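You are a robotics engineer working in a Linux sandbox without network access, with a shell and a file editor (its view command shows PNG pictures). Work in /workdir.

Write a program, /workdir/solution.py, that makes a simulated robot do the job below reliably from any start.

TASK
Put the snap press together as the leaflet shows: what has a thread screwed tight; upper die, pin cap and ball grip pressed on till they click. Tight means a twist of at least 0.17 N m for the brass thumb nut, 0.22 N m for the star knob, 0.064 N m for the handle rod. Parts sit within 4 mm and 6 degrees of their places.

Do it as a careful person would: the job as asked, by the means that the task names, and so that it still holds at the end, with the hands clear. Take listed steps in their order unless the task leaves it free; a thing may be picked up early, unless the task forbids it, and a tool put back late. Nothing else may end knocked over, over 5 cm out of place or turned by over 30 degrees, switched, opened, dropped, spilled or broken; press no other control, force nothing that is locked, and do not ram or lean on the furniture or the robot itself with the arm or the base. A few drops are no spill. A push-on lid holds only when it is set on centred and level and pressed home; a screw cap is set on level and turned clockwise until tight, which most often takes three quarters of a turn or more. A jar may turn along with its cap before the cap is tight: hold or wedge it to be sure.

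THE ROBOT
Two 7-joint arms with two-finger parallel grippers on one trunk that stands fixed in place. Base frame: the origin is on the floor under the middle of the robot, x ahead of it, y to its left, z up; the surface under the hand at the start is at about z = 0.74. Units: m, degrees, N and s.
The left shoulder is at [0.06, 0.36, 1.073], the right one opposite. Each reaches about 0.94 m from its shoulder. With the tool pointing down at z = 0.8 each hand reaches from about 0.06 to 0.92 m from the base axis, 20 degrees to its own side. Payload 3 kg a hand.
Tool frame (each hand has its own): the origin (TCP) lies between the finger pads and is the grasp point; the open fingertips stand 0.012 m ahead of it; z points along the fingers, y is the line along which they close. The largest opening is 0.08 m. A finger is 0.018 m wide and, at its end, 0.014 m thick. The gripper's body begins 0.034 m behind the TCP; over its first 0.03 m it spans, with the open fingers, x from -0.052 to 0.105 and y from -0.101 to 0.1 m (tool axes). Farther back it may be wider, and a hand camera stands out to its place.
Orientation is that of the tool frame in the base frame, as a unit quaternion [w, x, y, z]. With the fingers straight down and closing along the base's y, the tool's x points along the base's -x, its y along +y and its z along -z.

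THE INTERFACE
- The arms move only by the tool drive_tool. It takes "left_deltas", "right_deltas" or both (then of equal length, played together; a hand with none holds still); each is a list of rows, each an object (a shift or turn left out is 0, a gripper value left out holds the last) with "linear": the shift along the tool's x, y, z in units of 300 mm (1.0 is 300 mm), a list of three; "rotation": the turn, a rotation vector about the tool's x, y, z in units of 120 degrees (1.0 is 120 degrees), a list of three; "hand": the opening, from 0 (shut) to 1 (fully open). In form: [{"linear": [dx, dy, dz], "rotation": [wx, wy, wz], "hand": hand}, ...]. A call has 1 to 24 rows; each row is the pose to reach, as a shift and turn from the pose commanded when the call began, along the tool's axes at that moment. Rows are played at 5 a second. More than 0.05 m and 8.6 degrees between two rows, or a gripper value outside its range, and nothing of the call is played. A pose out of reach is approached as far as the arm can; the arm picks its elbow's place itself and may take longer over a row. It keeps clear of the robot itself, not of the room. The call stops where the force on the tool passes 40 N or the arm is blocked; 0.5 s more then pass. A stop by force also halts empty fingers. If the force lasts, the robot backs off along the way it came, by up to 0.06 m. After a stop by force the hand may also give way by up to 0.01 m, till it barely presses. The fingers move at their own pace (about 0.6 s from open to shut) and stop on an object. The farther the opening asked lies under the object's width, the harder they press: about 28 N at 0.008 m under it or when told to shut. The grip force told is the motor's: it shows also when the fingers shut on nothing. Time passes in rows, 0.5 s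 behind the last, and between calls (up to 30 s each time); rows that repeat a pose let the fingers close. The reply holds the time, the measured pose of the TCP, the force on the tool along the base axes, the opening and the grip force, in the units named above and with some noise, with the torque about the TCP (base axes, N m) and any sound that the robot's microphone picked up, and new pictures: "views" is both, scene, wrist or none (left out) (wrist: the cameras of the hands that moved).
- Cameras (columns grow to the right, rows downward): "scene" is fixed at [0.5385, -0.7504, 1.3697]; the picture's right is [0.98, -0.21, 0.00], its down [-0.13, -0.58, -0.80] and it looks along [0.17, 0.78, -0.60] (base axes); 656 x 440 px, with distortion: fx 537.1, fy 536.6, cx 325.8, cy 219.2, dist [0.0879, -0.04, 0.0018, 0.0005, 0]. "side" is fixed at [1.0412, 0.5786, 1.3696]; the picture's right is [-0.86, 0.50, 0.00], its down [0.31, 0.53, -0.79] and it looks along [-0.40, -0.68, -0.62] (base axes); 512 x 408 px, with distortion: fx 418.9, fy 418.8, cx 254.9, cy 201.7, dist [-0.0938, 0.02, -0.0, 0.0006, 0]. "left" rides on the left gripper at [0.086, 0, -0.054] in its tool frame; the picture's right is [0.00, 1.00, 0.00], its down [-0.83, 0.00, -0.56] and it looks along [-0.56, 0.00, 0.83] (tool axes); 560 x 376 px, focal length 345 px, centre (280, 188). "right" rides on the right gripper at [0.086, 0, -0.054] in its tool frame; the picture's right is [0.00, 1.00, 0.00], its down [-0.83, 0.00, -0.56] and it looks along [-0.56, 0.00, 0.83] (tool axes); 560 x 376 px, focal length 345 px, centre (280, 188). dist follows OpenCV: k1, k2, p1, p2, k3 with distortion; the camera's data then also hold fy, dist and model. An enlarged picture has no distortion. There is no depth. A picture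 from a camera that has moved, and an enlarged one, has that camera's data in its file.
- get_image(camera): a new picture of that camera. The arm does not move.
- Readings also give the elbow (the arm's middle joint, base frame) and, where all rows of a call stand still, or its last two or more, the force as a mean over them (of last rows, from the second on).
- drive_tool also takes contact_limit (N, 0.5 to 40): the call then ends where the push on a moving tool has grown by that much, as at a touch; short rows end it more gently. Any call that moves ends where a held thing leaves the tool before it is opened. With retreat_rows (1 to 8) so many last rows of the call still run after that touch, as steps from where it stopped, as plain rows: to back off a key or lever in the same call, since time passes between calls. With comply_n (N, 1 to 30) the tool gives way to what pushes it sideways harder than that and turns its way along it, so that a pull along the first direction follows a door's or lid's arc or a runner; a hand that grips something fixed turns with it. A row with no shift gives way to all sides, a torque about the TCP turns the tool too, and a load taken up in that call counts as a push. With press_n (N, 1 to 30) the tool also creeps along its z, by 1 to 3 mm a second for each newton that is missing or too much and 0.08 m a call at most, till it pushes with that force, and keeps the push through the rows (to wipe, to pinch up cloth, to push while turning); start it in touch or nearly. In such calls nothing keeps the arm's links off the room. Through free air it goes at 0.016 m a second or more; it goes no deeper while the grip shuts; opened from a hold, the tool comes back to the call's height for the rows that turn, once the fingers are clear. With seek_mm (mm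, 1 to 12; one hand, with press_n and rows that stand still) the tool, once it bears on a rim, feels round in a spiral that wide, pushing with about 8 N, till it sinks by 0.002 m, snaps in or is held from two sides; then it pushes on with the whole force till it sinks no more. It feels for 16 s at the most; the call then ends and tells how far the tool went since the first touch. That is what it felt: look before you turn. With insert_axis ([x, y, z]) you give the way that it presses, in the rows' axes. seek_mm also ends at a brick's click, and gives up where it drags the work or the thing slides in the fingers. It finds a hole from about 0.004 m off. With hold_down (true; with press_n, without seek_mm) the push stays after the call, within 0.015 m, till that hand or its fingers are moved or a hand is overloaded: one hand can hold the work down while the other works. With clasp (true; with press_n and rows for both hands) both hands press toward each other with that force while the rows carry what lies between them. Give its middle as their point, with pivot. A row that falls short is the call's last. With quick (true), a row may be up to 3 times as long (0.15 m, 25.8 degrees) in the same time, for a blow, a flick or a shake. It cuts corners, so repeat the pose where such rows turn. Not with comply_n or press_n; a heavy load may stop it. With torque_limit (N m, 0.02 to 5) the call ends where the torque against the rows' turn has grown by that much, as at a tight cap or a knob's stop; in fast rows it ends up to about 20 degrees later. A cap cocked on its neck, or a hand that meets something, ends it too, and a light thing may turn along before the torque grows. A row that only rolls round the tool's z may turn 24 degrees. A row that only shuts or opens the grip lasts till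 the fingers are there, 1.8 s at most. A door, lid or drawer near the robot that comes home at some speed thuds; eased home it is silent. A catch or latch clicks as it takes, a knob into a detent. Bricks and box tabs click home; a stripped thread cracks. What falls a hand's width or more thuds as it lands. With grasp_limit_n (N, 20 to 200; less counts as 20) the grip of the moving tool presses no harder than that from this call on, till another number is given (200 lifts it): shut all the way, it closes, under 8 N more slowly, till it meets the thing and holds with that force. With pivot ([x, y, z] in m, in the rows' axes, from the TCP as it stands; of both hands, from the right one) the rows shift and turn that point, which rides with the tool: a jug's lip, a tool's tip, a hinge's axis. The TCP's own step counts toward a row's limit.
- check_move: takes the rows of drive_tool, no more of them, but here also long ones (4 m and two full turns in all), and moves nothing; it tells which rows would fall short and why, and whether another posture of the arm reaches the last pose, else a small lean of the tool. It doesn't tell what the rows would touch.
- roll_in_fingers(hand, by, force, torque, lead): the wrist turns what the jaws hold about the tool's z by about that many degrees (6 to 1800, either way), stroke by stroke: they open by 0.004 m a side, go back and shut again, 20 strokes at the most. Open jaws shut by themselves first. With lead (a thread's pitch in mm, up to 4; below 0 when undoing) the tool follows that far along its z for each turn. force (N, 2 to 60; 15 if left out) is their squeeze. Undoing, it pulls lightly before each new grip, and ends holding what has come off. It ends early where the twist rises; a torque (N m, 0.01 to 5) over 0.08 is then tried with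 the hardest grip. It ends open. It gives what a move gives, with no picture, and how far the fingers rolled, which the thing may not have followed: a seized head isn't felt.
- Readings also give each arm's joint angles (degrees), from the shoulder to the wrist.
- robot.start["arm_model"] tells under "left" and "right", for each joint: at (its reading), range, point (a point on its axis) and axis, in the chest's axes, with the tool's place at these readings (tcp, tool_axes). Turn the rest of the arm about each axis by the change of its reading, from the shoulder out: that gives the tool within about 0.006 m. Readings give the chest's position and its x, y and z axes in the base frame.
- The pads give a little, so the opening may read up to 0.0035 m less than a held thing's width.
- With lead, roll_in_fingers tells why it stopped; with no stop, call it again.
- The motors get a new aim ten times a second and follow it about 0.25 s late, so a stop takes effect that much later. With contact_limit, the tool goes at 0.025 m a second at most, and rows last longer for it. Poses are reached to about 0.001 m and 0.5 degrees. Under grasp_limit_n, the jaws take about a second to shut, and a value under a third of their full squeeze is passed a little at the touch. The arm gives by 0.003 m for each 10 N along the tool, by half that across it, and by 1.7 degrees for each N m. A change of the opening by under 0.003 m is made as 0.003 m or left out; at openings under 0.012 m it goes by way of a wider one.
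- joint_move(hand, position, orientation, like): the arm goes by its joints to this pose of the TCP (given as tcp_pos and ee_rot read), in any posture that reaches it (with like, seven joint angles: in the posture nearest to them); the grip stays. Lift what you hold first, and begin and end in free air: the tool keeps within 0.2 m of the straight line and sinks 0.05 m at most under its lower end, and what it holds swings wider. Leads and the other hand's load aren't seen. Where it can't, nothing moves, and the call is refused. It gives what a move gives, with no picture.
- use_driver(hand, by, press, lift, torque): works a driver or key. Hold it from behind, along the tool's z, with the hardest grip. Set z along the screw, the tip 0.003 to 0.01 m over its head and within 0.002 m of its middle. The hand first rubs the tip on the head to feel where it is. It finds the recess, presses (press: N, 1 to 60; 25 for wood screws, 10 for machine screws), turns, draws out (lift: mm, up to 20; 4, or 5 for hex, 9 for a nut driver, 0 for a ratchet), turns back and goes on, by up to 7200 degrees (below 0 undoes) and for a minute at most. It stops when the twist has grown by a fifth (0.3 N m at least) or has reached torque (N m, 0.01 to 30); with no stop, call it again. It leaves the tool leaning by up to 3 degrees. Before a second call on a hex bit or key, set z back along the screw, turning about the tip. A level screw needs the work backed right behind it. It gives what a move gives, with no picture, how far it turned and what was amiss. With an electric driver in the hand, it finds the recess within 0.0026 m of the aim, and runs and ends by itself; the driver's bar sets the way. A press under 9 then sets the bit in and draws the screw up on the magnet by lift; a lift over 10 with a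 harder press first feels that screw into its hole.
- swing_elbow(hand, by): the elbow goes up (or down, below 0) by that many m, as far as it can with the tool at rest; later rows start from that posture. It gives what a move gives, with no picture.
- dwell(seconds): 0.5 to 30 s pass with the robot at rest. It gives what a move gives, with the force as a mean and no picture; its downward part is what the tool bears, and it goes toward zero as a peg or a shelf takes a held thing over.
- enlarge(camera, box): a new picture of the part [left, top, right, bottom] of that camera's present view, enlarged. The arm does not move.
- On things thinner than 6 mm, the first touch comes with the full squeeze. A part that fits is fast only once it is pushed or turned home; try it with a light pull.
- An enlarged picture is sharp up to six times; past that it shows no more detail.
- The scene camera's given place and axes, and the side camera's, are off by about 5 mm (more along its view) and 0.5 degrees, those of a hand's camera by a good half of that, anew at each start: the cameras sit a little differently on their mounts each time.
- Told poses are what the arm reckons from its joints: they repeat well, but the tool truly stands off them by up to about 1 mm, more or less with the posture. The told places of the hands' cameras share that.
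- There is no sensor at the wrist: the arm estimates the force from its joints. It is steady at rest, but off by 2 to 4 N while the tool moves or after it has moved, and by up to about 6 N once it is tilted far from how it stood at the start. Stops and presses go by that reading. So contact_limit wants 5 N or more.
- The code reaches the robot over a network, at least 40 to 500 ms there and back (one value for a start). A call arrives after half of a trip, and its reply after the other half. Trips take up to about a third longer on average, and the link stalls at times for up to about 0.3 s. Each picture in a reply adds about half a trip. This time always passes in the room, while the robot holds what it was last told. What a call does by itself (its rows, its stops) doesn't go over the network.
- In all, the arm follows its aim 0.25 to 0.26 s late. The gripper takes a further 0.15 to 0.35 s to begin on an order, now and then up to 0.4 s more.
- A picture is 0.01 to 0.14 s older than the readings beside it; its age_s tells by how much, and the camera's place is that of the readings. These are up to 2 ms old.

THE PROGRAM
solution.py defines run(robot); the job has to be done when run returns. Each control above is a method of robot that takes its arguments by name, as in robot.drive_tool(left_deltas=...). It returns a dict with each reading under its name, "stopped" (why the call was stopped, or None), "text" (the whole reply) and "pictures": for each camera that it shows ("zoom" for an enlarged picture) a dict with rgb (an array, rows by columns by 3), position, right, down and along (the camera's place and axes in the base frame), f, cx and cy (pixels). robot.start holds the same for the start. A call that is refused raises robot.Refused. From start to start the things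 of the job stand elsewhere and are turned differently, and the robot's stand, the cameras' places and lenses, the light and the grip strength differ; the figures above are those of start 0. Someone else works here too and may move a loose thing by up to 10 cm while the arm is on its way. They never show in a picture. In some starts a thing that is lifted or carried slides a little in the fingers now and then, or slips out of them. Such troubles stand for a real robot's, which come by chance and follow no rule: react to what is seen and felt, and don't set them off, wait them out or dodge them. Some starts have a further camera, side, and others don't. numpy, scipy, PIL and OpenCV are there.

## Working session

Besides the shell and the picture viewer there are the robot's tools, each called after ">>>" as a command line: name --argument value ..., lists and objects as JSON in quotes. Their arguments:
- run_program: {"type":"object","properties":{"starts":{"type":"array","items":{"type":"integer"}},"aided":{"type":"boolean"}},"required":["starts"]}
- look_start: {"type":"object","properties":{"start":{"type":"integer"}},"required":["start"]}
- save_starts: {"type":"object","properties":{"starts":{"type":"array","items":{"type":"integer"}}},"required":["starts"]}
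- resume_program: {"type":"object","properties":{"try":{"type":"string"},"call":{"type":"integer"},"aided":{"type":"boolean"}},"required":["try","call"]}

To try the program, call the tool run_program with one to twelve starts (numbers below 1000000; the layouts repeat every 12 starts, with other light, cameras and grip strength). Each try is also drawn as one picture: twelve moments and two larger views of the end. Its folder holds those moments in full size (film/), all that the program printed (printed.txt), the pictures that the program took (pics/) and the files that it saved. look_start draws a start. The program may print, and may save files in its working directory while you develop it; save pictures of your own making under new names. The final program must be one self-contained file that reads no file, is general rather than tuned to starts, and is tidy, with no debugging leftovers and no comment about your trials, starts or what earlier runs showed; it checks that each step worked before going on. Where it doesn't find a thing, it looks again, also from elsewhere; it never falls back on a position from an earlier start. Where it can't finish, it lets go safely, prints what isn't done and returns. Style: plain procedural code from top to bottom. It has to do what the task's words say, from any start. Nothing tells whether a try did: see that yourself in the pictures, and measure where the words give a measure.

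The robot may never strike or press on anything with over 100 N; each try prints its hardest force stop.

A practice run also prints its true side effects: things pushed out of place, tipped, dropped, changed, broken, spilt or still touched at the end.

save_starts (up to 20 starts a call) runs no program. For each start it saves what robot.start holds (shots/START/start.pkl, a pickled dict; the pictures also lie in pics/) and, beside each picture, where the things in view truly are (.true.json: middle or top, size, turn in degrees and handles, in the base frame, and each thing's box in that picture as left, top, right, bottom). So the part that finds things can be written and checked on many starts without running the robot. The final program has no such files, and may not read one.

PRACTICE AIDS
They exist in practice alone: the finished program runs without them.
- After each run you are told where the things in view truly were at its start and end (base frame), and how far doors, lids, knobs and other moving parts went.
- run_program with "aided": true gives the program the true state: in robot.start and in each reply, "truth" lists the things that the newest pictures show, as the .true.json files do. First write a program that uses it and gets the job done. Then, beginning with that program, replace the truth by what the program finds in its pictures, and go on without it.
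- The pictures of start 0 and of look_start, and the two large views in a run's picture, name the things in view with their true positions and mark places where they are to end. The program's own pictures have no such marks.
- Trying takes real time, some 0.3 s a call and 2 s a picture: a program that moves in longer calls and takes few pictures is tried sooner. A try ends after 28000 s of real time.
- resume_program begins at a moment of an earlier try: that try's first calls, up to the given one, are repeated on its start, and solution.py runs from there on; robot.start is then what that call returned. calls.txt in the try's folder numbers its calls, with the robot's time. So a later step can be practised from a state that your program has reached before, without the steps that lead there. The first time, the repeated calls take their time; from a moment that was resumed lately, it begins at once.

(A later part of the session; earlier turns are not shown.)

```bash
cd /workdir; cat src/g_look.py src/h_work.py src/i_run.py
```

```text
# ---------------------------------------------------------------- looking

def bounds(name, pose, margin):
    shape = SHAPES[name]
    return apply(pose, box(*np.c_[shape.low - margin, shape.high + margin]))


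def aligned(name, seat, pose):
    """Of the seat's turns that suit the part, the one nearest to the pose."""
    spin = yaw_of(inv(seat) @ pose)
    return seat @ turn(z=spin - (wrap(spin, KEYED[name]) if name in KEYED else 0))


def short_of_seat(name):
    """How far a part that is lined up with its seat stands out of it; infinite if it is elsewhere."""
    if name not in SEATS or name not in POSES or SEATS[name][0] not in FITTED:
        return np.inf
    local = inv(aligned(name, seat_of(name, proud=False)[0], POSES[name])) @ POSES[name]
    return local[2, 3] if norm(local[:2, 3]) < 3 and norm(rotvec(local)) < 5 else np.inf


def first_look():
    views = [view_of(hand, JOB.robot.start["pictures"][hand]) for hand in HANDS]
    for left, right in ((690, 320, 18), (640, -20, 10)), ((640, 110, 10), (680, -230, 18)):
        move_both({hand: [shift(x, y, JOB.table + 330) @ turn(y=lean) @ DOWN]
                   for hand, (x, y, lean) in zip(HANDS, (left, right))}, rest=1)
        views += [photograph(hand) for hand in HANDS]
    for hand in HANDS:
        calibrate(hand, views)
    detect(["base"], views)
    if POSES:
        match_cameras(views)
    POSES.clear()
    detect(list(SHAPES), views)
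    LOST.update(set(SHAPES) - set(POSES) - set(RACKED))


def look_at_grip(hand, views=None):
    """Measures how the part sits in the hand; it may have slid downward between the pads."""
    arm = ARMS[hand]
    name, pivot = arm.holds, PAD_MIDDLE * Z
    views = views or [photograph(hand, bounds(name, arm.pose @ arm.grip, 6))]
    sights = sights_of(name, views, arm.pose)
    for _, _, _, others in sights:
        others += fingers(arm.pose, arm.width - 1)      # keeps the pads' edges from being taken for the part's
    starts = [arm.grip @ turn(z=spin) for spin in ((0, 15, 30, 45) if name == "knob" else (0,))]
    spread = [0.7, 0.2, 0.6 if SHAPES[name].radius > 28 else 0.08, 0.2, 2, 0.2]     # a small part's distance does not show
    axes = swing(Z, unit(pivot - CAMERA[:3, 3]))[:3, :3]
    grip, seen = max((fit(sights, start, spread, axes, pivot) for start in starts), key=lambda found: found[1])
    note("grip", seen, six(grip @ inv(arm.grip)))
    for down in arm.downs + [-arm.pose[2, :3]]:
        axes = swing(Z, unit(down * (1, 0, 1)))[:3, :3]
        slid, fits = fit(sights, shift(*(4 * axes[:, 2])) @ placed(grip, arm.grip[:3, 3]), [0.4, 0.2, 3, 0.2, 2, 0.2], axes, pivot)
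        note("grip slid", fits, six(slid @ inv(arm.grip)))
        if fits > seen + 0.06:
            grip, seen = slid, fits
    if seen < 0.3:
        raise Trouble(f"the {name} does not show in the hand")
    arm.grip, arm.downs = grip, [-arm.pose[2, :3]]
    return views


def carried_by(name):
    """The fitted part and all that it carries."""
    return [name] + [part for child in FITTED[1:] if SEATS[child][0] == name for part in carried_by(child)]


def carriers_of(name):
    """What carries the part, from the base on."""
    return [] if name == "base" else carriers_of(SEATS[name][0]) + [SEATS[name][0]]


def look_at_press(hand, spot, name):
    """Updates the press's pose from pictures that show the spot and the part; gives the pictures."""
    arm = ARMS[hand]
    near = np.vstack([spot + box((-16, 16), (-16, 16), (-12, 5)),
                      bounds(name, arm.pose @ arm.grip if arm.holds else POSES[name], 3)])
    views = [photograph(hand), photograph(hand, near)]
    for carrier in carriers_of(name):
        parts = carried_by(carrier)
        spread = [2, 2, 1, 0.1, 0.1, 0.6] if carrier == "base" else [0.7, 0.7, 0.3, 0, 0, 0.5]
        members = [(SHAPES[part], POSES[part]) for part in parts]
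        change, seen = fit([(view, np.eye(4), members, bodies(*parts)) for view in views], np.eye(4), spread, pivot=spot)
        note("press", carrier, seen, apply(change, spot) - spot, rotvec(change))
        if seen > 0.33:
            level = shift(*apply(change, spot)) @ turn(z=yaw_of(change)) @ shift(*-spot)
            POSES.update({part: level @ POSES[part] for part in parts})
        elif carrier == "base":
            raise lost("base", "is not where it was")
    return views


def along_seat(name):
    """Poses of the part on its way into its seat."""
    seat, depth = aligned(name, seat_of(name, proud=False)[0], POSES[name]), SEATS[name][2]
    return [seat @ shift(z=height) for height in np.arange(0, depth + 1, max(3, depth / 12))]


def check_seated(hand, name):
    views = look_at_press(hand, apply(POSES[name], SHAPES[name].middle), name)
    spread = [0.5, 0.5, 0.8, 0.5, 0.5, 15 if name == "knob" else 2 * (name in KEYED)]
    fits = [fit(sights_of(name, views), pose, spread, pose[:3, :3]) for pose in along_seat(name)]
    POSES[name], seen = max(fits, key=lambda found: found[1] + 0.06 * (found is fits[0]))
    note("SEATED", name, [f[1] for f in fits], six(inv(along_seat(name)[0]) @ POSES[name]))
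    if seen < 0.33 or short_of_seat(name) > 2.5:
        raise lost(name, "does not show in its place")


def view_from_new_side(spot, distance, earlier, frame=None):
    """Takes an empty hand to where its camera faces the spot from another side than before; gives the view."""
    options = []
    for hand, yaw, pitch, more in itertools.product(HANDS, range(-150, 181, 30), (-15, 5, 25), (0, 70, 140)):
        camera = turn(z=yaw) @ turn(y=pitch) @ DOWN @ CAMERA
        tool = placed(camera, spot - (distance + more) * camera[:3, 2]) @ inv(CAMERA)
        alike = sum(60 * ramp(angle_between(camera[:3, 2], view.told[:3, 2]), 45, 0) for view in earlier)
        trip = norm(tool[:3, 3] - ARMS[hand].aim[:3, 3]) / 30 + 15 * any(view.hand != hand for view in earlier)
        if not ARMS[hand].holds:
            options.append((strain(hand, tool) + alike + trip + more / 5, (hand, tool)))

    def extra_cost(option):
        hand, tool = option
        if min(room(hand_at(tool, 80), bodies(), 35), elbow_room(hand, tool, bodies())) < 35:
            return np.inf
        screens = [(shape, pose) for shape, pose in bodies() if norm(apply(pose, shape.middle) - spot) > 15]
        return 10 * hidden(spot + circle(15, 4, 6), apply(tool, CAMERA[:3, 3]), screens).sum()

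    _, choice = cheapest(options, extra_cost)
    if choice is None:
        return []
    park(OTHER[choice[0]])
    travel(*choice, opening=80)
    return [photograph(choice[0], frame)]


def two_views(spot, distance, frame=None):
    views = view_from_new_side(spot, distance, [], frame)
    return views + view_from_new_side(spot, distance, views, frame)


def examine(name, guesses, rest_on_ground=True):
    """Looks closely from two sides at where a thing may be; true if it is there, and its pose is then noted."""
    shape, frame = SHAPES[name], np.vstack([bounds(name, pose, 10) for pose in guesses])
    sights = sights_of(name, two_views(frame.mean(0), 170 + 1.6 * shape.radius, frame))
    if not sights:
        return False

    def evidence(found):
        length = sum(len(outline(view, shape, found[0], others, 5000)[0]) for view, _, _, others in sights)
        return (found[1] - 0.3) * length

    def view_by_view(found):
        """Rates a pose anew, leaving each view its own small error."""
        shares = [fit([sight], found[0], [0.6, 0.6, 0.6, 0, 0, 0])[1] for sight in sights]
        return found[0], np.mean([share for share in shares if share] or 0)

    fits = [fit(sights, pose, [3, 3, 1.5, 0, 0, 12 * (period_of(name, pose) > 1)]) for pose in guesses]
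    fits = sorted(map(view_by_view, sorted(fits, key=evidence)[-6:]), key=evidence)[-4:]
    askew = view_by_view(max((fit(sights, pose, [3, 3, 4, 8, 8, 8]) for pose, _ in fits), key=evidence))
    pose, seen = fits[-1]
    note("examine", name, [(f[1], round(evidence(f)), f[0][:3, 2]) for f in fits[::-1] + [askew]], pose[:3, 3])
    if askew[1] > seen + 0.12:
        pose, seen = askew
    elif rest_on_ground and abs(grounded(name, pose) - pose).max() < 3:
        pose = grounded(name, pose)
    if seen > (0.36 if name in FAINT else 0.45):
        set_pose(name, pose)
        return True
    return False


def search_round(name, spot):
    """Looks for a thing, lying any way up, round a spot on the table; true if it is found."""
    views = two_views(spot, 350)
    for view in views:
        view.tones = tone_maps(view)
        view.tones["ground"] = np.maximum(view.tones["ground"], view.tones["green"] * (name not in LARGE))
        view.free = uncovered(view, view.blockers + bodies(*riders(name), *["base", "rack"] * (name not in LARGE)))
    claims = [claim for rest in rests(name) for claim in candidates(name, rest, views)] if views else []
    tried = []
    for merit, _, pose in sorted(claims, key=lambda claim: -claim[0]):
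        middle = apply(pose, SHAPES[name].middle)
        note("claim", name, merit, middle, pose[:3, 2])
        if merit > 0.25 and len(tried) < 3 and all(norm(middle - other) > 15 for other in tried):
            tried.append(middle)
            guesses = [grounded(name, shift(*middle) @ turn(z=yaw) @ rest) for rest in rests(name)
                       for yaw in range(0, period_of(name, rest), 30) if name not in LARGE]
            if examine(name, guesses + [pose, pose @ turn(z=180)]):
                return True
    return False


def look_for(name):
    """Finds a thing that is not where it was: in its seat or its hole, round its last place, then all over the table."""
    last = POSES[name][:3, 3] if name in POSES else np.array([700, 0, JOB.table])
    places = [[POSES["rack"] @ RACKED[name]]] if name in RACKED and "rack" in POSES else []
    if name in POSES and name in SEATS and SEATS[name][0] in FITTED:
        places.append(along_seat(name))
    if name in JOB.in_rack:
        JOB.in_rack.remove(name)
    for poses in places:
        if min(norm(pose[:3, 3] - last) for pose in poses) < 35 and examine(name, poses, rest_on_ground=False):
            return
    spots = sorted(itertools.product((620, 840), (-420, -150, 150, 420)), key=lambda spot: norm(spot - last[:2]))
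    if not any(search_round(name, np.array([x, y, JOB.table])) for x, y in [last[:2]] + spots):
        raise Trouble(f"the {name} cannot be found")


def find_lost(wanted):
    for name in wanted:
        if name in LOST:
            look_for(name)
            LOST.remove(name)


# ---------------------------------------------------------------- handling parts

def close_in(hand, goal, way, distances):
    """Nears a pose against the way in steps."""
    for distance in distances:
        reply = move(hand, shift(*(unit(way) * distance)) @ goal, pace=5, contact_limit=15)
        note("close_in", distance, ARMS[hand].pose[:3, 3] - ARMS[hand].aim[:3, 3], rotvec(ARMS[hand].pose @ inv(goal)), ARMS[hand].force)
        if reply["stopped"]:
            raise Trouble(f"the {hand} hand was stopped on its way in")
        settle(hand)


def advance(hand, way, distance, pace, limit):
    return move(hand, shift(*(-unit(way) * distance)) @ ARMS[hand].aim, pace=pace, contact_limit=limit)


def set_opening(hand, opening):
    move(hand, ARMS[hand].aim, opening=opening)


def withdraw(hand, way, pace=15):
    ARMS[hand].refuge = shift(*way) @ ARMS[hand].aim
    if move(hand, ARMS[hand].refuge, pace=pace, rest=1)["stopped"]:
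        raise Trouble(f"the {hand} hand was stopped on its way out")
    settle(hand)


def grasp(hand, name, grip, tool, way):
    """Goes in to the tool's pose and shuts the hand on the part, which the pads centre and square."""
    arm = ARMS[hand]
    close_in(hand, tool, way, (30, 0))
    set_opening(hand, 0)
    note("gripped", arm.width, grip.width, arm.force)
    if not -4.5 < arm.width - grip.width < 2:
        raise Trouble(f"the grip on the {name} failed")
    arm.holds, arm.planned, arm.downs = name, grip, [-arm.pose[2, :3]]
    arm.grip = shift(*((inv(arm.pose) @ tool)[:3, 3] * (1, 0, 1))) @ grip.pose


def let_go(hand, way):
    forget_load(hand)
    set_opening(hand, ARMS[hand].width + 6.4)
    withdraw(hand, way)


def look_closely(hand, name):
    """Updates a loose part's pose from an enlarged picture; gives the change."""
    before = POSES[name]
    sights = sights_of(name, [photograph(hand, bounds(name, before, 7))])
    pose, seen = fit(sights, before, [3, 3, 0.3, 0, 0, 4 * (period_of(name, before) > 1)])
    note("take", name, seen, six(pose), six(pose) - six(before))
    if seen < (0.3 if name in FAINT else 0.35):
        raise lost(name, "is not where it was")
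    POSES[name] = pose
    return pose @ inv(before)


def take(hand, name, grip):
    """Looks closely at a loose part, grips it and lifts it clear of what it rests on or in."""
    tool = best_pose(hand, name, grip, POSES[name])[1]
    if tool is None:
        raise Trouble(f"the {name} cannot be gripped as planned")
    park(OTHER[hand])
    travel(hand, tool, way_up(tool), opening=grip.width + 9)
    tool, pose = look_closely(hand, name) @ tool, POSES[name]
    lift = (ground(name, pose[:3, 3]) + 15 - lowest(SHAPES[name], pose)) * Z
    if short_of_seat(name) < SEATS[name][2] + 3:
        lift = pose[:3, 2] * (SEATS[name][2] + 7 - short_of_seat(name))
    LOST.add(name)      # a grip that fails may move it
    grasp(hand, name, grip, tool, way_up(tool))
    LOST.remove(name)
    if name in JOB.in_rack:
        JOB.in_rack.remove(name)
    withdraw(hand, lift if lift[2] > -1 and norm(lift) > 4 else 15 * Z, pace=6)


def set_down(hand, pose):
    name = ARMS[hand].holds
    tool = best_pose(hand, name, present_grip(hand), pose, step=5)[1]
    if tool is None:
        raise Trouble(f"the {name} cannot be set down as it is held")
    travel(hand, tool, 15 * Z)
    advance(hand, Z, 18, 1.5, 6)
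    let_go(hand, way_up(tool))
    POSES[name] = grounded(name, POSES[name])


def lay_down(hand):
    """Lays whatever the hand holds on the table, any way up."""
    name = ARMS[hand].holds
    if name:
        poses = [spot @ turn(z=yaw) @ rest for spot in free_spots(name) for rest in rests(name) for yaw in range(0, 360, 45)]
        set_down(hand, min(poses, key=lambda pose: best_pose(hand, name, present_grip(hand), pose, step=5)[0]))


def hand_over(giver, grip):
    """Passes the held part, low over the table, to the other hand, which takes it in that grip."""
    arm, taker = ARMS[giver], OTHER[giver]
    name = arm.holds
    spots = list(itertools.product((560, 600, 640), (-200, -100, 0, 100, 200), (80, 120, 170, 240)))
    tools = best_meeting(giver, present_grip(giver), grip, spots, bodies(name))[1]
    if tools is None:
        raise Trouble(f"the {name} cannot be passed on as it is held")
    note("meet at", tools[0][:3, 3], tools[0][:3, 2], tools[1][:3, 2])
    on_part = inv(tools[0] @ arm.grip) @ tools[1]
    way = -45 * tools[1][:3, 2]
    park(taker)
    travel(giver, tools[0])
    travel(taker, tools[1], way, opening=grip.width + 9)
    own = look_at_grip(giver)[0]
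    part = bounds(name, arm.pose @ arm.grip, 4)
    view = photograph(taker, np.vstack([part, apply(arm.pose, box((-12, 12), (-32, 32), (-20, 14)))]))
    view.blockers = view.blockers[:2]
    members = [(SHAPES[name], arm.grip), *fingers(np.eye(4), arm.width)]
    there, seen = fit([(view, np.eye(4), members, [])], arm.pose, [1.5, 1.5, 1.5, 0.3, 0.3, 0.3])
    note("meeting", seen, six(inv(arm.pose) @ there))
    view.blockers += fingers(there, arm.width)
    sights = [(own, arm.pose, members_of(name), []), (view, there, members_of(name), [])]
    held, seen = fit(sights, arm.grip, [1, 0.2, 1, 0.2, 1, 0.2], pivot=PAD_MIDDLE * Z)
    note("both", seen, six(held @ inv(arm.grip)))
    grasp(taker, name, grip, there @ held @ on_part, way)
    let_go(giver, -45 * arm.aim[:3, 2])


def holder_of(name):
    return next((hand for hand in HANDS if ARMS[hand].holds == name), None)


def draw_clear(name):
    """Draws a part across the table with a fingertip."""
    hand, tool, pull = plan_drag(name)
    park(OTHER[hand])
    travel(hand, tool, 30 * Z, opening=80)
    close_in(hand, look_closely(hand, name) @ tool, Z, [4])
    LOST.add(name)
    advance(hand, Z, 8, 1, 7)
    move(hand, shift(*(pull - 0.7 * Z)) @ ARMS[hand].aim, pace=3)
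    note("dragged", ARMS[hand].force)
    POSES[name] = shift(*pull) @ POSES[name]
    withdraw(hand, 30 * Z)
    find_lost([name])


def carry(name, stages):
    for hand, target in stages:
        if not hand:
            set_down(holder_of(name), target)
        elif holder_of(name):
            hand_over(holder_of(name), target)
        else:
            take(hand, name, target)


def set_aside(name, spots):
    """Moves a loose part away from the spots; true if there is a way to do so."""
    find_lost([name])
    stages = plan_carry(name, away_from=spots)
    carry(name, stages or [])
    return bool(stages)


def loose_parts():
    return [name for name in SEATS if name in POSES and name not in FITTED + JOB.in_rack]


def make_way(name):
    """Sets aside a loose part that is in the way of this one, or else draws this one clear."""
    spots = [POSES[name][:2, 3], seat_of(name)[0][:2, 3]]
    blockers = []
    for other in [part for part in loose_parts() if part != name]:
        pose = POSES.pop(other)
        to_part, to_seat = norm(spots - pose[:2, 3])
        if min(to_part, to_seat) < 180 and plan_carry(name):
            blockers.append((0, other))
        elif to_part < 150:
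            blockers.append((to_part, other))
        POSES[other] = pose
    if not any(set_aside(other, spots) for _, other in sorted(blockers)):
        draw_clear(name)


def draw_press_nearer():
    """If the column is out of easy reach, hooks shut fingers behind a thumb nut and draws the press 20 mm nearer."""
    find_lost(["base"])
    base = POSES["base"]
    if min(norm((apply(base, COLUMN_X * X) - arm.shoulder)[:2]) for arm in ARMS.values()) < 833:
        return
    hand, tool, pull = plan_pull()
    for name in loose_parts():
        if gap([(SHAPES["base"], shift(*pull) @ base)], [(SHAPES[name], POSES[name])], 4) < 4:
            set_aside(name, [base[:2, 3]])
    park(OTHER[hand])
    travel(hand, tool, 35 * Z, opening=1)
    look_at_press(hand, tool[:3, 3], "fence")
    close_in(hand, POSES["base"] @ inv(base) @ tool, Z, [0])
    LOST.add("base")
    move(hand, shift(*(pull + 10 * unit(pull))) @ ARMS[hand].aim, pace=2)      # the arm gives a little
    note("PULLED", ARMS[hand].force, ARMS[hand].pose[:3, 3] - tool[:3, 3])
    set_pose("base", shift(*(0.8 * pull)) @ POSES["base"])
    move(hand, shift(*(-2 * unit(pull))) @ ARMS[hand].pose, pace=3)
    withdraw(hand, 45 * Z)
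    find_lost(["base"])


def fetch(name, regrip):
    """Gets the part into a hand in a grip that suits its seat; gives that hand."""
    for _ in range(4):
        stages = plan_carry(name, regrip)
        if stages is not None:
            carry(name, stages)
            return holder_of(name)
        if holder_of(name):
            break
        make_way(name)
    raise Trouble(f"there is no way to carry the {name}")


def take_hold(hand, name):
    """Grips a part that sits in the press by its head."""
    pose, (grip, tool, way) = POSES[name], best_hold(hand, name)
    if grip is None:
        raise Trouble(f"the {name} cannot be held in its place")
    note("hold", name, grip.lean, tool[:3, 2], tool[:3, 0])
    travel(hand, tool, way, opening=grip.width + 9)
    carrier = POSES[SEATS[name][0]]
    look_at_press(hand, apply(pose, grip.spot), name)
    grasp(hand, name, grip, POSES[SEATS[name][0]] @ inv(carrier) @ tool, way)


# ---------------------------------------------------------------- fitting parts

def line_up(hand):
    """Brings the held part before its seat; gives the tool's pose for when it is home, and the way out."""
    arm = ARMS[hand]
    name = arm.holds
    seat, way = seat_of(name)
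    depth = SEATS[name][2] - PROUD.get(name, 0)
    mouth = apply(seat, (COLUMN_X - HEAD_X) * X * (name == "head") + depth * Z)
    cost, tool = best_seating(hand, name, present_grip(hand), helpers(name), 5)
    if cost == np.inf:
        raise Trouble(f"the {name} cannot be put in place as it is held")
    note("seating", name, tool[:3, 2], tool[:3, 0])
    park(OTHER[hand])
    if name == "upper die":     # under the ram it is out of the camera's sight
        travel(hand, tool, way - 30 * unit(tool[:3, 2] * (1, 1, 0)))
        look_at_grip(hand, look_at_press(hand, mouth, name))
        tool = aligned(name, seat_of(name)[0], arm.pose @ arm.grip) @ inv(arm.grip)
    travel(hand, tool, way)
    if name in STEADIED:
        take_hold(OTHER[hand], SEATS[name][0])
        JOB.last_goal = hand, tool
    views = look_at_press(hand, mouth, name)
    if name != "upper die":
        look_at_grip(hand, views)
    seat, way = seat_of(name)
    home = aligned(name, seat, arm.pose @ arm.grip) @ inv(arm.grip)
    close_in(hand, home, way, (norm(way), depth + 2))
    arm.refuge = shift(*way) @ home
    return home, way


def short_of(hand, home, way):
    return (ARMS[hand].pose[:3, 3] - home[:3, 3]) @ unit(way)


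def slide_home(hand, home, way, end=-3.0, slack=2.5):
    """Slides the held part in against the way; where it catches, it is tried a little to each side."""
    arm, start = ARMS[hand], ARMS[hand].aim
    sideways = unit(cross(home[:3, 1], way))
    for a, b in (0, 0), (1, 0), (-1, 0), (0, 1), (0, -1):
        if a or b:
            move(hand, start, shift(*(1.3 * a * sideways + b * home[:3, 1])) @ start, pace=5, rest=1)
        for stop_at, pace in (short_of(hand, home, way) - 5, 1.2), (max(3, end), 3.5), (end, 1.0):
            if short_of(hand, home, way) > stop_at + 0.5:
                reply = advance(hand, way, short_of(hand, home, way) - stop_at, pace, 7)
                note("slide", arm.pose[:3, 3] - home[:3, 3], arm.force)
                if reply["stopped"]:
                    break
        if short_of(hand, home, way) < slack:
            return
    raise Trouble(f"the {arm.holds} does not go in")


def screw_tight(hand):
    """Screws on the held part stroke by stroke, until the fingers slip on it and its twist is felt."""
    arm = ARMS[hand]
    grip, opening = arm.planned, arm.width + 8
    name = forget_load(hand)
    turns, twist = THREADS[name]
    stroke = best_stroke(hand, name, grip)[2]
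    seat = aligned(name, seat_of(name, proud=False)[0], arm.pose @ grip.pose)
    proud = np.clip((inv(seat) @ POSES[name])[2, 3] + 1, 0, PROUD[name])

    def tool(spin, turned):
        height = np.clip(PROUD[name] * (1 - turned / 360 / turns), 0, proud)
        return seat @ shift(z=height) @ turn(z=-spin) @ inv(grip.pose)

    def twist_felt(turned):
        reply = play({hand: [tool(spin, turned) for spin in (0, 4, 8, 12)]}, [0] * 4, torque_limit=1.1 * twist)
        set_opening(hand, opening)
        move(hand, tool(0, turned))
        return bool(reply["stopped"])

    LOST.add(name)      # until it is known to be tight
    if norm(tool(0, 0)[:3, 3] - arm.pose[:3, 3]) > 2.5:
        set_opening(hand, opening)
        move(hand, tool(0, 0), pace=3)
    arc = np.linspace(0, stroke, 2 + stroke // 21)
    for turned in range(0, int(360 * (turns + 4)), stroke):
        rows = [tool(spin, turned + spin) for spin in arc] + [tool(spin, turned + stroke) for spin in arc[::-1]]
        reply = play({hand: rows}, [0] * len(arc) + [opening] * len(arc), quick=True)
        note("~~stroke", turned, arm.pose[:3, 3] - arm.aim[:3, 3], TRUTH(reply, name))
        arm.refuge = shift(z=35) @ arm.aim
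        if reply["stopped"]:
            raise Trouble(f"the hand was stopped while it turned the {name}")
        if turned > 360 * turns and all(twist_felt(turned) for _ in range(3)):
            note("tight", name, stroke, turned)
            POSES[name] = seat
            FAST.add(name)
            LOST.remove(name)
            withdraw(hand, 48 * Z)
            return
    raise Trouble(f"the {name} does not get tight")


def press_home(hand, home, way):
    """Pushes the held part on harder and harder until it clicks; a hand that steadies the carrier pushes back."""
    arm = ARMS[hand]
    JOB.heard = ""
    slide_home(hand, home, way, end=1, slack=6)
    shares = {hand: -0.5, OTHER[hand]: 0.5} if ARMS[OTHER[hand]].holds else {hand: -0.7}
    starts = {pusher: ARMS[pusher].aim for pusher in shares}
    for depth in np.arange(1.5, 32, 1.5):
        reply = move_both({pusher: [shift(*(unit(way) * depth * shares[pusher])) @ starts[pusher]] for pusher in shares})
        note("PRESS", depth, arm.pose[:3, 3] - home[:3, 3], arm.force, ARMS[OTHER[hand]].force, TRUTH(reply, arm.holds))
        if "snap" in JOB.heard or reply["stopped"] or arm.force @ unit(way) > 30:
            break
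    move_both({pusher: [starts[pusher]] for pusher in shares}, pace=3)
    note("eased", arm.pose[:3, 3] - home[:3, 3], arm.force)
    if "snap" not in JOB.heard:
        raise Trouble(f"the {arm.holds} does not click")
    FAST.add(arm.holds)


def put_on(name, regrip):
    """One attempt at fitting a part, from wherever it is."""
    if name in THREADS and not holder_of(name) and short_of_seat(name) < PROUD[name] + 2:
        hand = min(HANDS, key=lambda hand: best_stroke(hand, name, grips_on(name)[0])[0])
        POSES[name] = along_seat(name)[0] @ shift(z=max(0, short_of_seat(name)))
        park(OTHER[hand])
        take_hold(hand, name)
    else:
        hand = fetch(name, regrip)
        home, way = line_up(hand)
        (press_home if name in SNAPS else slide_home)(hand, home, way)
    if name in THREADS:
        screw_tight(hand)
    elif name == "upper die":
        let_go(hand, -45 * unit(home[:3, 2] * (1, 1, 0)) - 5 * Z)
    else:
        let_go(hand, unit(way) * np.clip(norm(way), 35, 70))
    if ARMS[OTHER[hand]].holds:
        let_go(OTHER[hand], -35 * unit(way))
        park(OTHER[hand])
    check_seated(hand, name)


def back_out():
    """After trouble: each hand lets go of all but a loose part and goes back to where it last hovered."""
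    for hand in sorted(HANDS, key=lambda hand: ARMS[hand].holds in FITTED):
        arm = ARMS[hand]
        if arm.holds in FITTED:
            forget_load(hand)
        if arm.refuge is not None:
            try:
                if not arm.holds:
                    set_opening(hand, max(arm.opening, arm.width + 4))
                move(hand, arm.refuge, pace=6, rest=1)
                settle(hand)
            except Trouble as trouble:
                print(f"While backing out, {trouble}.")


def install(name, regrip):
    """Sees to it that the part is in its place."""
    for hand in HANDS:
        if ARMS[hand].holds != name:
            lay_down(hand)
    find_lost(["base"] + ["rack"] * (name in RACKED) + [name])
    if holder_of(name) or short_of_seat(name) > 2.5 or name in {*THREADS, *SNAPS} - FAST:
        put_on(name, regrip)
    POSES[name] = along_seat(name)[0]
    FITTED.append(name)


def attempt(step, *arguments):
    """Runs a step and tells if it worked; if not, the hands back out."""
    try:
        step(*arguments)
        return True
    except (Trouble, JOB.robot.Refused) as trouble:
        print(f"Trouble: {trouble}.")
        note("TROUBLE", trouble)
        JOB.failed_goals += [JOB.last_goal] * bool(JOB.last_goal)
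        back_out()
        return False


# ---------------------------------------------------------------- the job

def stand_clear(hand):
    lay_down(hand)
    park(hand)


def run(robot):
    wake(robot)
    if any(attempt(first_look) for _ in range(3)):
        for name in SHAPES:
            attempt(find_lost, [name])
        for name in SEATS:
            JOB.failed_goals = []
            for _ in range(3 * (name == "spacer")):     # before the column's parts get in the way
                attempt(draw_press_nearer)
            if not any(attempt(install, name, count % 3 == 2) for count in range(9)):
                break
    for hand in HANDS * 2:
        attempt(stand_clear, hand)
    undone = [name for name in SEATS if name not in FITTED]
    print("Not fitted: " + ", ".join(undone) + "." if undone else "The snap press is put together.")
```

```bash
cd /workdir; cat src/c_fit.py src/e_find.py; cat dev/sum.sh dev/log.sh dev/ed.py
```

```text
# ---------------------------------------------------------------- outlines in pictures

def camera_pose(view):
    return view.told @ MOUNT[view.hand]


def project(view, points, camera=None):
    local = apply(inv(camera_pose(view) if camera is None else camera), points)
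    return local[..., :2] / np.maximum(local[..., 2:], 1.0) * view.f + view.centre


def in_frame(view, pixels, margin=3):
    height, width = view.image.shape[:2]
    return ((pixels >= margin) & (pixels <= (width - 1 - margin, height - 1 - margin))).all(-1)


def sample(image, pixels):
    """Image values at an (n, m, 2) array of pixel positions."""
    return cv2.remap(image, pixels.astype(np.float32), None, cv2.INTER_LINEAR)


def hidden(points, eye, bodies):
    """Which points cannot be seen from the eye because one of the (shape, pose) bodies is in the way."""
    covered = np.zeros(len(points), bool)
    for shape, pose in bodies:
        local, source = apply(inv(pose), points), apply(inv(pose), eye)
        way = unit(source - local)
        for corners, planes in zip(shape.corners, shape.planes):
            middle = corners.mean(0)
            near = np.flatnonzero(~covered & (norm(np.cross(middle - local, way)) < norm(corners - middle).max()))
            height = local[near] @ planes[:, :3].T + planes[:, 3] + 0.05
            rate = way[near] @ planes[:, :3].T + 1e-9
            reach = -height / rate
            enter = np.where(rate < 0, reach, 0).max(1, initial=0)
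            leave = np.where(rate > 0, reach, np.inf).min(1)
            covered[near] = (enter < leave) & (enter < norm(source - local[near]))
    return covered


def outline(view, shape, pose, others=(), most=400):
    """The shape's visible edge points (in its frame), their pixels and the edges' normals in the picture."""
    eye = camera_pose(view)[:3, 3]
    sight = unit(apply(inv(pose), eye) - shape.points)
    face_a, face_b = (sight * shape.side_a).sum(1), (sight * shape.side_b).sum(1)
    shown = np.flatnonzero((face_a * face_b < 0) | (shape.sharp & (np.minimum(face_a, face_b) > 0.08)))
    points = apply(pose, shape.points[shown])
    pixels = project(view, points)
    run = project(view, points + 0.1 * shape.tangent[shown] @ pose[:3, :3].T) - pixels
    drawn = np.cumsum(norm(run) * 10 * shape.length[shown] * in_frame(view, pixels))
    pick = np.flatnonzero(np.diff(np.floor(drawn / max(1.5, drawn[-1] / most)), prepend=0))
    pick = pick[~hidden(points[pick], eye, [(shape, pose), *others, *view.blockers])]
    return shape.points[shown[pick]], pixels[pick], unit(run[pick]) @ [[0, 1], [-1, 0]]


def prepare(view, rgb):
    """Gives the view its colour gradients and a field that tells how clearly an edge runs in which direction."""
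    view.image = rgb.astype(np.float32)
    grey = view.image.mean(2, keepdims=True)
    smooth = cv2.GaussianBlur(grey + 1.5 * (view.image - grey), (0, 0), 0.9)
    level = cv2.GaussianBlur(grey, (0, 0), 8)[..., None] + 30
    view.dx, view.dy = (cv2.Sobel(smooth, cv2.CV_32F, i, 1 - i, scale=0.125) / level for i in (1, 0))
    xx, xy, yy = ((a * b).sum(2) for a, b in ((view.dx, view.dx), (view.dx, view.dy), (view.dy, view.dy)))
    view.grain = max(0.003, float(np.sqrt(np.percentile(xx + yy, 40))))
    view.field = np.dstack([xx - yy, 2 * xy]) / (xx + yy + (3.5 * view.grain) ** 2)[..., None]


def doubled(normals):
    return np.stack([normals[..., 0] ** 2 - normals[..., 1] ** 2, 2 * normals[..., 0] * normals[..., 1]], -1)


def edges_across(view, pixels, normals, reach):
    """Offsets and strengths of the picture's edges along each normal; the strength is 0 where there is none."""
    steps = np.arange(-reach - 1, reach + 2)
    line = pixels[:, None] + steps[:, None] * normals[:, None]
    side = (normals @ [[0, 1], [-1, 0]])[:, None]
    dx, dy = (sum(sample(g, line + k * side) for k in (-2, 0, 2)) / 3 for g in (view.dx, view.dy))
    nx, ny = normals[:, None, None, 0], normals[:, None, None, 1]
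    across, along = norm(dx * nx + dy * ny), norm(dy * nx - dx * ny)[:, 1:-1]
    before, here, after = across[:, :-2], across[:, 1:-1], across[:, 2:]
    peak = (here > before) & (here >= after) & (here > 1.6 * view.grain) & (here > 2 * along)
    offsets = steps[1:-1] + np.where(peak, 0.5 * (before - after) / np.minimum(before - 2 * here + after, -1e-9), 0)
    return offsets, peak * here / (here + 5 * view.grain)


def fit(sights, pose, spread, axes=np.eye(3), pivot=None):
    """Fits a rigid group of shapes to pictures; gives its pose and the share of its outline that was seen.

    sights: (view, frame that the pose is given in, [(shape, pose in the group)], other bodies in the base frame).
    spread: how far the pose may be off, as three shifts along and three turns about the axes through the pivot.
    """
    spread = np.maximum(spread, 1e-3)
    shape, local = sights[0][2][0]
    centre = shift(*(apply(pose @ local, shape.middle) if pivot is None else pivot))
    centre[:3, :3] = axes

    def changed(change):
        return centre @ shift(*change[:3]) @ turn(*change[3:]) @ inv(centre) @ pose

    def outlines(change, most):
        """For each view: outline pixels, their normals, how they move with the change, and pixels per mm."""
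        found, now = [], changed(change)
        for view, frame, members, others in sights:
            bodies = [(shape, frame @ now @ local) for shape, local in members]
            seen = [outline(view, *body, bodies[:k] + bodies[k + 1:] + others, most) for k, body in enumerate(bodies)]
            points = np.vstack([apply(local, s[0]) for (_, local), s in zip(members, seen)])
            if len(points) >= 20:
                pixels, normals = (np.vstack([s[k] for s in seen]) for k in (1, 2))
                moves = [project(view, apply(frame @ changed(change + d), points)) - pixels for d in np.eye(6) * 0.01]
                scale = view.f / norm(apply(frame @ now, points.mean(0)) - view.told[:3, 3])
                found.append((view, pixels, normals, np.stack(moves) / 0.01, scale))
        return found

    def search(found):
        """The likeliest changes, by drawing ever closer round the best ones."""
        draw = np.random.default_rng(0)
        blur = max(norm(np.einsum("knd,nd,k->nk", m, n, spread)).mean() for _, _, n, m, _ in found) / 7
        best, width = np.zeros((1, 6)), 1.2
        while True:
            tries = best[draw.integers(len(best), size=1500)] + draw.normal(size=(1500, 6)) * spread * width
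            tries = np.vstack([best, tries])
            score = 0
            for view, pixels, normals, moves, _ in found:
                field = cv2.GaussianBlur(view.field, (0, 0), max(blur, 0.7))
                there = pixels.astype(np.float32) + np.tensordot(tries.astype(np.float32), moves.astype(np.float32), 1)
                score = score + np.tensordot(sample(field, there), doubled(normals).astype(np.float32), 2)
            order = np.argsort(-score * np.exp(-0.008 * ((tries / spread) ** 2).sum(1)))
            best = tries[order[:40]]
            if blur < 1.5:
                return best[0]
            blur, width = blur * 0.45, width * 0.4

    def refine(change, tolerance):
        edges = []
        for view, pixels, normals, moves, scale in outlines(change, 400):
            edges.append((np.einsum("knd,nd->nk", moves, normals), max(1.0, 0.15 * scale),
                          *edges_across(view, pixels, normals, int(3 * tolerance * max(1.0, 0.15 * scale)) + 1)))
        step, shares = np.zeros(6), [[0.0]]
        for _ in range(8 if edges else 0):
            matrix, vector, shares = np.diag(spread ** -2.0), -change / spread ** 2, []
            for rates, fuzz, offsets, strength in edges:
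                closeness = np.exp(-0.5 * ((offsets - (rates @ step)[:, None]) / (tolerance * fuzz)) ** 2)
                total = (strength * closeness).sum(1)
                weight = total / (total + 0.1) / (tolerance * fuzz) ** 2 / 4
                matrix = matrix + rates.T @ (rates * weight[:, None])
                vector = vector + rates.T @ (weight * (strength * closeness * offsets).sum(1) / (total + 1e-9))
                shares.append(((strength > 0) * closeness).max(1))
            step = np.linalg.solve(matrix, vector)
        return change + step, np.concatenate(shares).mean()

    found = outlines(np.zeros(6), 150)
    if not found:
        return pose, 0.0
    change = search(found)
    for tolerance in (2.0, 1.2, 0.8):
        change, seen = refine(change, tolerance)
    return changed(change), seen


# ---------------------------------------------------------------- finding things

LARGE = ("leaflet", "base", "rack", "head", "fence")


def bodies(*but):
    """Every known thing but the named ones, as (shape, pose)."""
    held = {arm.holds: arm.pose @ arm.grip for arm in ARMS.values() if arm.holds}
    return [(SHAPES[name], pose) for name, pose in {**POSES, **held}.items() if name not in but]


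def calibrate(hand, views):
    """Finds how the camera sits on its mount from where its own fingers show."""
    sights = [(SimpleNamespace(**{**vars(view), "blockers": []}), view.tool, fingers(np.eye(4), view.width), [])
              for view in views if view.hand == hand]
    MOUNT[hand] = np.eye(4)
    fits = [fit(sights, shift(*(depth * CAMERA[:3, 2])), [2.5, 2.5, 2.5, 0.25, 0.08, 0.25], pivot=(0, 0, 0))
            for depth in (-12, -6, 0, 6, 12)]
    error, seen = max(fits, key=lambda found: found[1])
    if seen < 0.5:
        raise Trouble(f"the {hand} camera does not show its fingers")
    MOUNT[hand] = inv(CAMERA) @ inv(error) @ CAMERA


def match_cameras(views):
    """Turns each camera a little about its fingers, until both see the large things in the same places."""
    names = [name for name in LARGE[1:] if name in POSES]
    for hand in HANDS:
        sights = [(view, view.tool, [(SHAPES[name], inv(view.tool) @ POSES[name]) for name in names], [])
                  for view in views if view.hand == hand]
        error, _ = fit(sights, np.eye(4), [0.02, 0.02, 0.02, 0.3, 0.3, 0.03], pivot=(0, 0, 0))
        MOUNT[hand] = inv(CAMERA) @ inv(placed(error, 0)) @ CAMERA @ MOUNT[hand]


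def tone_maps(view):
    """How well each pixel suits each material, judged against the table's colour."""
    colour = np.log(cv2.GaussianBlur(view.image, (0, 0), 1) + 8)
    warm = colour[..., 0] - colour[..., 2]
    colour -= np.median(colour[warm > np.percentile(warm, 40)], axis=0)
    light, red, blue = colour.mean(2), colour[..., 0] - colour[..., 1], colour[..., 2] - colour[..., 1]
    grey, glare = ramp(np.minimum(-red, blue), 0.04, 0.12), ramp(light, 0.4, 0.65)
    maps = {"green": ramp(-red - np.abs(blue), 0.12, 0.28) * (1 - glare), "red": ramp(red, 0.25, 0.5),
            "wood": ramp(-blue, 0.02, 0.1), "paper": grey * ramp(light, -0.2, 0.2),
            "ground": ramp(np.maximum(abs(red), abs(blue - 0.03) + 0.03), 0.16, 0.09)}
    maps["brass"] = np.maximum(ramp(-blue, 0.12, 0.4), 0.6 * glare)
    plain = (1 - maps["green"]) * (1 - maps["red"]) * ramp(blue, -0.35, -0.15)
    edgy = ramp(cv2.GaussianBlur(norm(view.field), (0, 0), 3), 0.15, 0.5)
    maps["steel"] = plain * np.maximum(grey, 0.7 * edgy) * ramp(light, -1.2, -0.7)
    maps["black"] = plain * np.maximum(ramp(-light, 0.45, 0.9), grey * ramp(light, 1.2, -0.5))
    return maps


def uncovered(view, covering):
    """1 where the picture shows none of the bodies."""
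    mask = np.ones(view.image.shape[:2], np.float32)
    for shape, pose in covering:
        for corners in shape.corners:
            points = apply(pose, corners)
            if apply(inv(view.told), points)[:, 2].min() > 20:
                cv2.fillConvexPoly(mask, cv2.convexHull(project(view, points).round().astype(np.int32)), 0)
    return cv2.erode(mask, np.ones((5, 5)))


def probes(name, rest):
    """Points inside a thing that rests in this pose, and points on the table round it."""
    shape = SHAPES[name]
    corners = apply(rest, np.vstack(shape.corners))
    cloud = np.random.default_rng(0).uniform(corners.min(0) - (16, 16, 0), corners.max(0) + (16, 16, 0), (20000, 3))
    depth, count = depth_outside(shape, apply(inv(rest), cloud)), int(30 + shape.radius / 2)
    return cloud[depth < 0][:count], cloud[(depth > 8) & (depth < 16) & (cloud[:, 2] < 10)][:30]


def tone_share(tone, spots, views):
    """For each row of points, the share that has this tone, of those that are in sight."""
    layers = (np.dstack([view.tones[tone] * view.free, view.free]).astype(np.float32) for view in views)
    suits, count = sum(sample(layer, project(view, spots)).mean(1) for view, layer in zip(views, layers)).T
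    return suits / (count + 0.25)


def riders(name):
    """The thing and the parts that go along with it."""
    return FITTED if name == "base" else [name] + JOB.in_rack * (name == "rack")


def members_of(name):
    """The shapes of the thing and of its riders, with their poses on it."""
    return [(SHAPES[name], np.eye(4))] + [(SHAPES[part], RACKED[part] if name == "rack" else inv(POSES[name]) @ POSES[part])
                                          for part in riders(name)[1:]]


def sights_of(name, views, frame=np.eye(4)):
    return [(view, frame, members_of(name), bodies(*riders(name))) for view in views]


def set_pose(name, pose):
    POSES.update({part: pose @ local for part, (_, local) in zip(riders(name), members_of(name))})


def lowest(shape, pose):
    return min((corners @ pose[2, :3]).min() for corners in shape.corners) + pose[2, 3]


def ground(name, points):
    """The height of what the thing would rest on at each point: the table, the press's plate or the rack."""
    height = np.full(points.shape[:-1], JOB.table)
    for support, top in ("base", 19.8), ("rack", 25.8):
        if support in POSES and name not in LARGE[:3]:
            local = apply(inv(POSES[support]), points)[..., :2]
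            height = np.where((abs(local) < SHAPES[support].high[:2]).all(-1), JOB.table + top, height)
    return height


def grounded(name, pose):
    return shift(z=ground(name, apply(pose, SHAPES[name].middle)) - lowest(SHAPES[name], pose)) @ pose


def rests(name):
    """The ways in which the thing can lie on a level face, with its middle over the origin."""
    tips = [turn(x=tip) if name in ("head", "lever") else turn(y=tip) for tip in TIPPED.get(name, [0])]
    return [placed(tip, [*-apply(tip, SHAPES[name].middle)[:2], -lowest(SHAPES[name], tip)]) for tip in tips]


def period_of(name, pose):
    """The least turn about the vertical after which the thing looks the same; 1 for any turn."""
    return PERIODS.get(name, 1) if abs(pose[2, 2]) > 0.99 else 360


def candidates(name, rest, views):
    """The likeliest poses of a thing that rests that way up, each with its merit."""
    shape, clouds = SHAPES[name], probes(name, rest)

    def tone_score(yaw, positions):
        inside, around = (positions[:, None] + apply(turn(z=yaw), cloud) for cloud in clouds)
        return tone_share(shape.tones[0], inside, views) * (0.2 + 0.8 * tone_share("ground", around, views))

    ends = (0, 180) if name in ("rack", "lever") else (0,)      # these look much the same either way round
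    period = period_of(name, rest) / len(ends)
    step = np.clip(shape.radius / 6, 4, 16)
    grid = np.mgrid[450:1100:step, -620:620:step, 0:1].reshape(3, -1).T
    grid[:, 2] = ground(name, grid)
    core = (grid + (0, 0, min(apply(rest, shape.corners[0])[:, 2].mean(), 20)))[:, None]
    hint = np.concatenate([tone_share(shape.tones[0], part, views) for part in np.array_split(core, 4)])
    grid = grid[np.argsort(-hint)[:np.clip((hint > 0.2).sum(), 1, 2500)]]
    yaws = np.arange(0, period, 15.0) if name != "leaflet" else np.arange(-42.0, 43, 6)
    scores = np.array([tone_score(yaw, grid) for yaw in yaws])
    sights = sights_of(name, views)
    found, floor = [], max(0.1, 0.3 * scores.max())
    while len(found) < len(ends) * (4 if name in LARGE else 6) and scores.max() > floor:
        k, spot = np.unravel_index(scores.argmax(), scores.shape)
        alike = (abs(wrap(yaws - yaws[k], period)) < 50)[:, None]
        scores[alike & (norm(grid - grid[spot]) < max(15, 0.5 * shape.radius))] = 0
        rough, _ = fit(sights, shift(*grid[spot]) @ turn(z=yaws[k]) @ rest, [step, step, 1, 0, 0, 9 * (period > 1)])
        for end in ends:
            start = rough @ inv(rest) @ turn(z=end) @ rest
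            pose, seen = fit(sights, start, [step / 2, step / 2, 1.5, 0, 0, 3 * (period > 1)])
            stand = pose @ inv(rest)
            tone = tone_score(yaw_of(stand), stand[None, :3, 3])[0]
            found.append((seen * tone ** (0.2 if name == "rack" else 0.5), name, grounded(name, pose)))
    return found


def detect(names, views):
    """Finds the named things, large and clear ones first; where several claim a spot, the best fit gets it."""
    for view in views:
        view.tones = tone_maps(view)
    for batch, least in [([name], 0.38 if name == "rack" else 0.25) for name in LARGE] + [(names, 0.45), (names, 0.38), (names, 0.3)]:
        for view in views:
            view.free = uncovered(view, view.blockers + bodies())
        claims = [claim for name in batch if name in names and name not in {*POSES, *JOB.in_rack}
                  for claim in candidates(name, LAID_OUT[name], views)]
        for merit, name, pose in sorted(claims, key=lambda claim: -claim[0]):
            core = apply(pose, SHAPES[name].corners[0].mean(0))
            taken = any(depth_outside(shape, apply(inv(other), core)) < 6 for shape, other in bodies())
            note("claim", name, round(merit, 2), pose[:2, 3], round(yaw_of(pose)), taken)
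            if name not in POSES and merit > least and not taken:
                set_pose(name, pose)
#!/bin/bash
# sum.sh runprefix : troubles and timing
for d in /workdir/runs/$1*; do echo "== $(basename $d): $(grep -c STATE $d/log.txt) states, end $(grep STATE $d/log.txt | tail -2 | tr '\n' ' ')"; grep -h -E "TROUBLE|Traceback|Error|crack|thud|While back" $d/log.txt | cut -c1-160 | head -${2:-12}; done
#!/bin/bash
# log.sh run [from call] [to call] [extra grep -v pattern]
awk -F'|' -v a=${2:-0} -v b=${3:-99999} '!($1+0>0) || ($1+0>=a && $1+0<=b)' /workdir/runs/$1*/log.txt | sed -E 's/stops so far: [0-9]+, the hardest at [0-9]+ N( \| )?//' | grep -v -E -e claim -e ' pic ' -e 'in reach' -e '~~' -e ' elbow ' -e PRINT -e 'grip slid' -e '> joint_move' -e '\} $' -e "${4:-zzzz}" | sed 's/; the commanded pose.*//; s/the force on the tool changed by as much as was asked/touch/' | cut -c1-230
def sub(path, old, new, count=1):
    path='/workdir/'+path; s=open(path).read(); assert old in s, (path, old[:60]); open(path,'w').write(s.replace(old,new,count))
def between(path, a, b, new):
    path='/workdir/'+path; s=open(path).read(); i=s.index(a); j=s.index(b,i) if b else len(s); open(path,'w').write(s[:i]+new+s[j:])
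A,B,C,D,E,F,G,H=['src/%s.py'%n for n in 'a_geom b_parts c_fit d_arm e_find f_plan g_look h_work'.split()]
```

```bash
cd /workdir; cat dev/plan.py dev/rand.py
```

```text
exec(open('/workdir/dev/lib.py').read())
LAST=[0]
def note(*a): LAST[0]=a
def world(s):
    st=pickle.load(open('/workdir/shots/%d/start.pkl'%s,'rb')); wake(SimpleNamespace(start=st)); POSES.clear(); FITTED[:]=['base']
    for n,T in truth(s): n=n if n!='nut' else 'second nut' if 'first nut' in POSES else 'first nut'; POSES[n]=T@LAID_OUT[n]
    POSES['rack']=POSES['upper die']@inv(RACKED['upper die']); POSES['rod']=POSES['rack']@RACKED['rod']
    for h in HANDS: ARMS[h].pose=ARMS[h].aim=shift(480,450*SIDE[h],1050)@DOWN
if __name__=='__main__':
  only=os.environ.get('ONLY')
  for s in map(int,sys.argv[1:]):
    world(s); out=''
    for n in SEATS:
        if n in POSES and (not only or n in only.split(',')):
            t=time.time()
            try: ch=plan_carry(n); d='NONE' if ch is None else 'c%.0f '%LAST[0][2]+'>'.join('%s%d%s'%(h[0],g.lean,'' if g.firm else '*') if h else 'T' for h,g in ch)
            except Trouble: d='NONE'
            out+='%s %s%s; '%(n[:6],d,' t%.0f'%(time.time()-t) if time.time()-t>4 else '')
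        POSES[n]=seat_of(n,False)[0]
    print(s,out,flush=True)
def upto(s,name):
    world(s)
    for n in SEATS:
        if n==name: return
        POSES[n]=seat_of(n,False)[0]
def why(h,tool,op,name):
    H=hand_at(tool,op)
    return np.round(posture(h,tool)[:3]),'floor %.1f %.1f'%(room(H[:1],[],99),room(H[1:],[],99)),{n+k:round(g,1) for n in POSES if n!=name for k,m in (('/H',H[:1]),('/F',H[1:])) for g in [gap(m,[(SHAPES[n],POSES[n])],9)] if g<9}
# rand.py from to : planner coverage on random layouts ; rand.py tip from to : coverage of tipped parts
import sys; ARGS=sys.argv[1:]; sys.argv=['x']; MAIN=__name__=='__main__'; __name__='x'
exec(open('/workdir/dev/plan.py').read())
OBS={}
for s in range(12):
    world(s)
    for n,P in POSES.items():
        if n not in RACKED: OBS.setdefault(n,[]).append([*P[:2,3],wrap(yaw_of(P@inv(LAID_OUT[n])))])
OBS={n:np.array(v) for n,v in OBS.items() if len(v)==12}
COMMON=np.mean([v[:,:2]-v[:,:2].mean(0) for v in OBS.values()],0)
def random_world(seed):
    rng=np.random.default_rng(seed); world(0); POSES.clear(); JOB.in_rack[:]=list(RACKED)
    c=np.r_[COMMON[rng.integers(12)]+rng.normal(size=2)*5,0]
    POSES['leaflet']=shift(rng.uniform(940,1010)+c[0],rng.uniform(-300,-130)+c[1],740)@turn(z=rng.uniform(-14,14))
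    for n in ['base','rack','head','fence']+[n for n in OBS if n not in LARGE]+['ball']:
        if n=='ball': m,sd=np.array([730,-200,0]),np.array([55,50,0])
        else: v=OBS[n]-np.c_[COMMON,np.zeros(12)]; m,sd=v.mean(0),v.std(0)
        for k in range(2000):
            x,y,a=m+c+sd*rng.uniform(-1.8,1.8,3)*(1+k/500)
            P=shift(x,y,740)@turn(z=a)@LAID_OUT[n]
            if x>555 and np.hypot(x-60,abs(y)-360)<895 and gap([(SHAPES[n],P)],bodies(),16)>=16: break
        set_pose(n,P) if n=='rack' else POSES.update({n:P})
def show(ch): return '>'.join('%s%d%s'%(h[0],g.lean,'' if g.firm else '*') if h else 'T' for h,g in ch)
OUT=[]
def carry(name,stages):
    if stages and stages[-1][0] is None: POSES[name]=stages[-1][1]; OUT.append('aside:'+name)
def draw_clear(name):
    h,t,pull=plan_drag(name); POSES[name]=shift(*pull)@POSES[name]; OUT.append('drag:%s%s'%(name,pull[:2].round()))
def seat(n):
    POSES[n]=seat_of(n,False)[0]; FITTED.append(n)
    if n in JOB.in_rack: JOB.in_rack.remove(n)
def whole(only=None):
    OUT.clear()
    for n in SEATS:
        t=time.time()
        while n=='spacer' and min(norm((apply(POSES['base'],COLUMN_X*X)-a.shoulder)[:2]) for a in ARMS.values())>833:
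            b=POSES['base']; h,tool,pull=plan_pull(); OUT.append('pull'+h[0])
            for m in loose_parts():
                if gap([(SHAPES["base"], shift(*pull) @ b)], [(SHAPES[m], POSES[m])], 4) < 4: set_aside(m,[b[:2,3]])
            set_pose('base',shift(*(0.8*pull))@b@turn(z=6*SIDE[h]))
        if n in POSES and (not only or n in only):
            p=POSES[n][:2,3].round()
            try: fetch(n,False)
            except Trouble as e: OUT.append('FAIL %s %s'%(e,p))
            if time.time()-t>25: OUT.append('%s t%.0f'%(n,time.time()-t))
        seat(n)
    return OUT
if MAIN and ARGS[0]!='tip':
    for seed in range(int(ARGS[0]),int(ARGS[1])):
        random_world(seed); print(seed,POSES['base'][:2,3].round(),whole(ARGS[2].split(',') if len(ARGS)>2 else None),flush=True)
elif MAIN:
    for seed in range(int(ARGS[1]),int(ARGS[2])):
        random_world(seed); rng=np.random.default_rng(seed)
        for n in SEATS:
            if n in JOB.in_rack: JOB.in_rack.remove(n)
            a,b=POSES[n][:3,3],seat_of(n)[0][:3,3]
            for tip,rest in zip(TIPPED.get(n,[0]),rests(n)):
                if len(ARGS)>3 and n not in ARGS[3].split(','): continue
                for k in range(500):
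                    p=a+(b-a)*rng.uniform()+rng.normal(size=3)*50
                    P=grounded(n,shift(*p)@turn(z=rng.uniform(0,360))@rest)
                    if 540<p[0]<860 and gap([(SHAPES[n],shift(z=2)@P)],bodies(n),1.5)>=1.5: break
                POSES[n]=P; t=time.time(); ch=plan_carry(n)
                print(seed,n,'|',tip,'|','NONE' if ch is None else show(ch),'|',P[:3,3].round(),'gap %.0f t%.0f'%(gap([(SHAPES[n],P)],bodies(n),99),time.time()-t),flush=True)
            seat(n)
```

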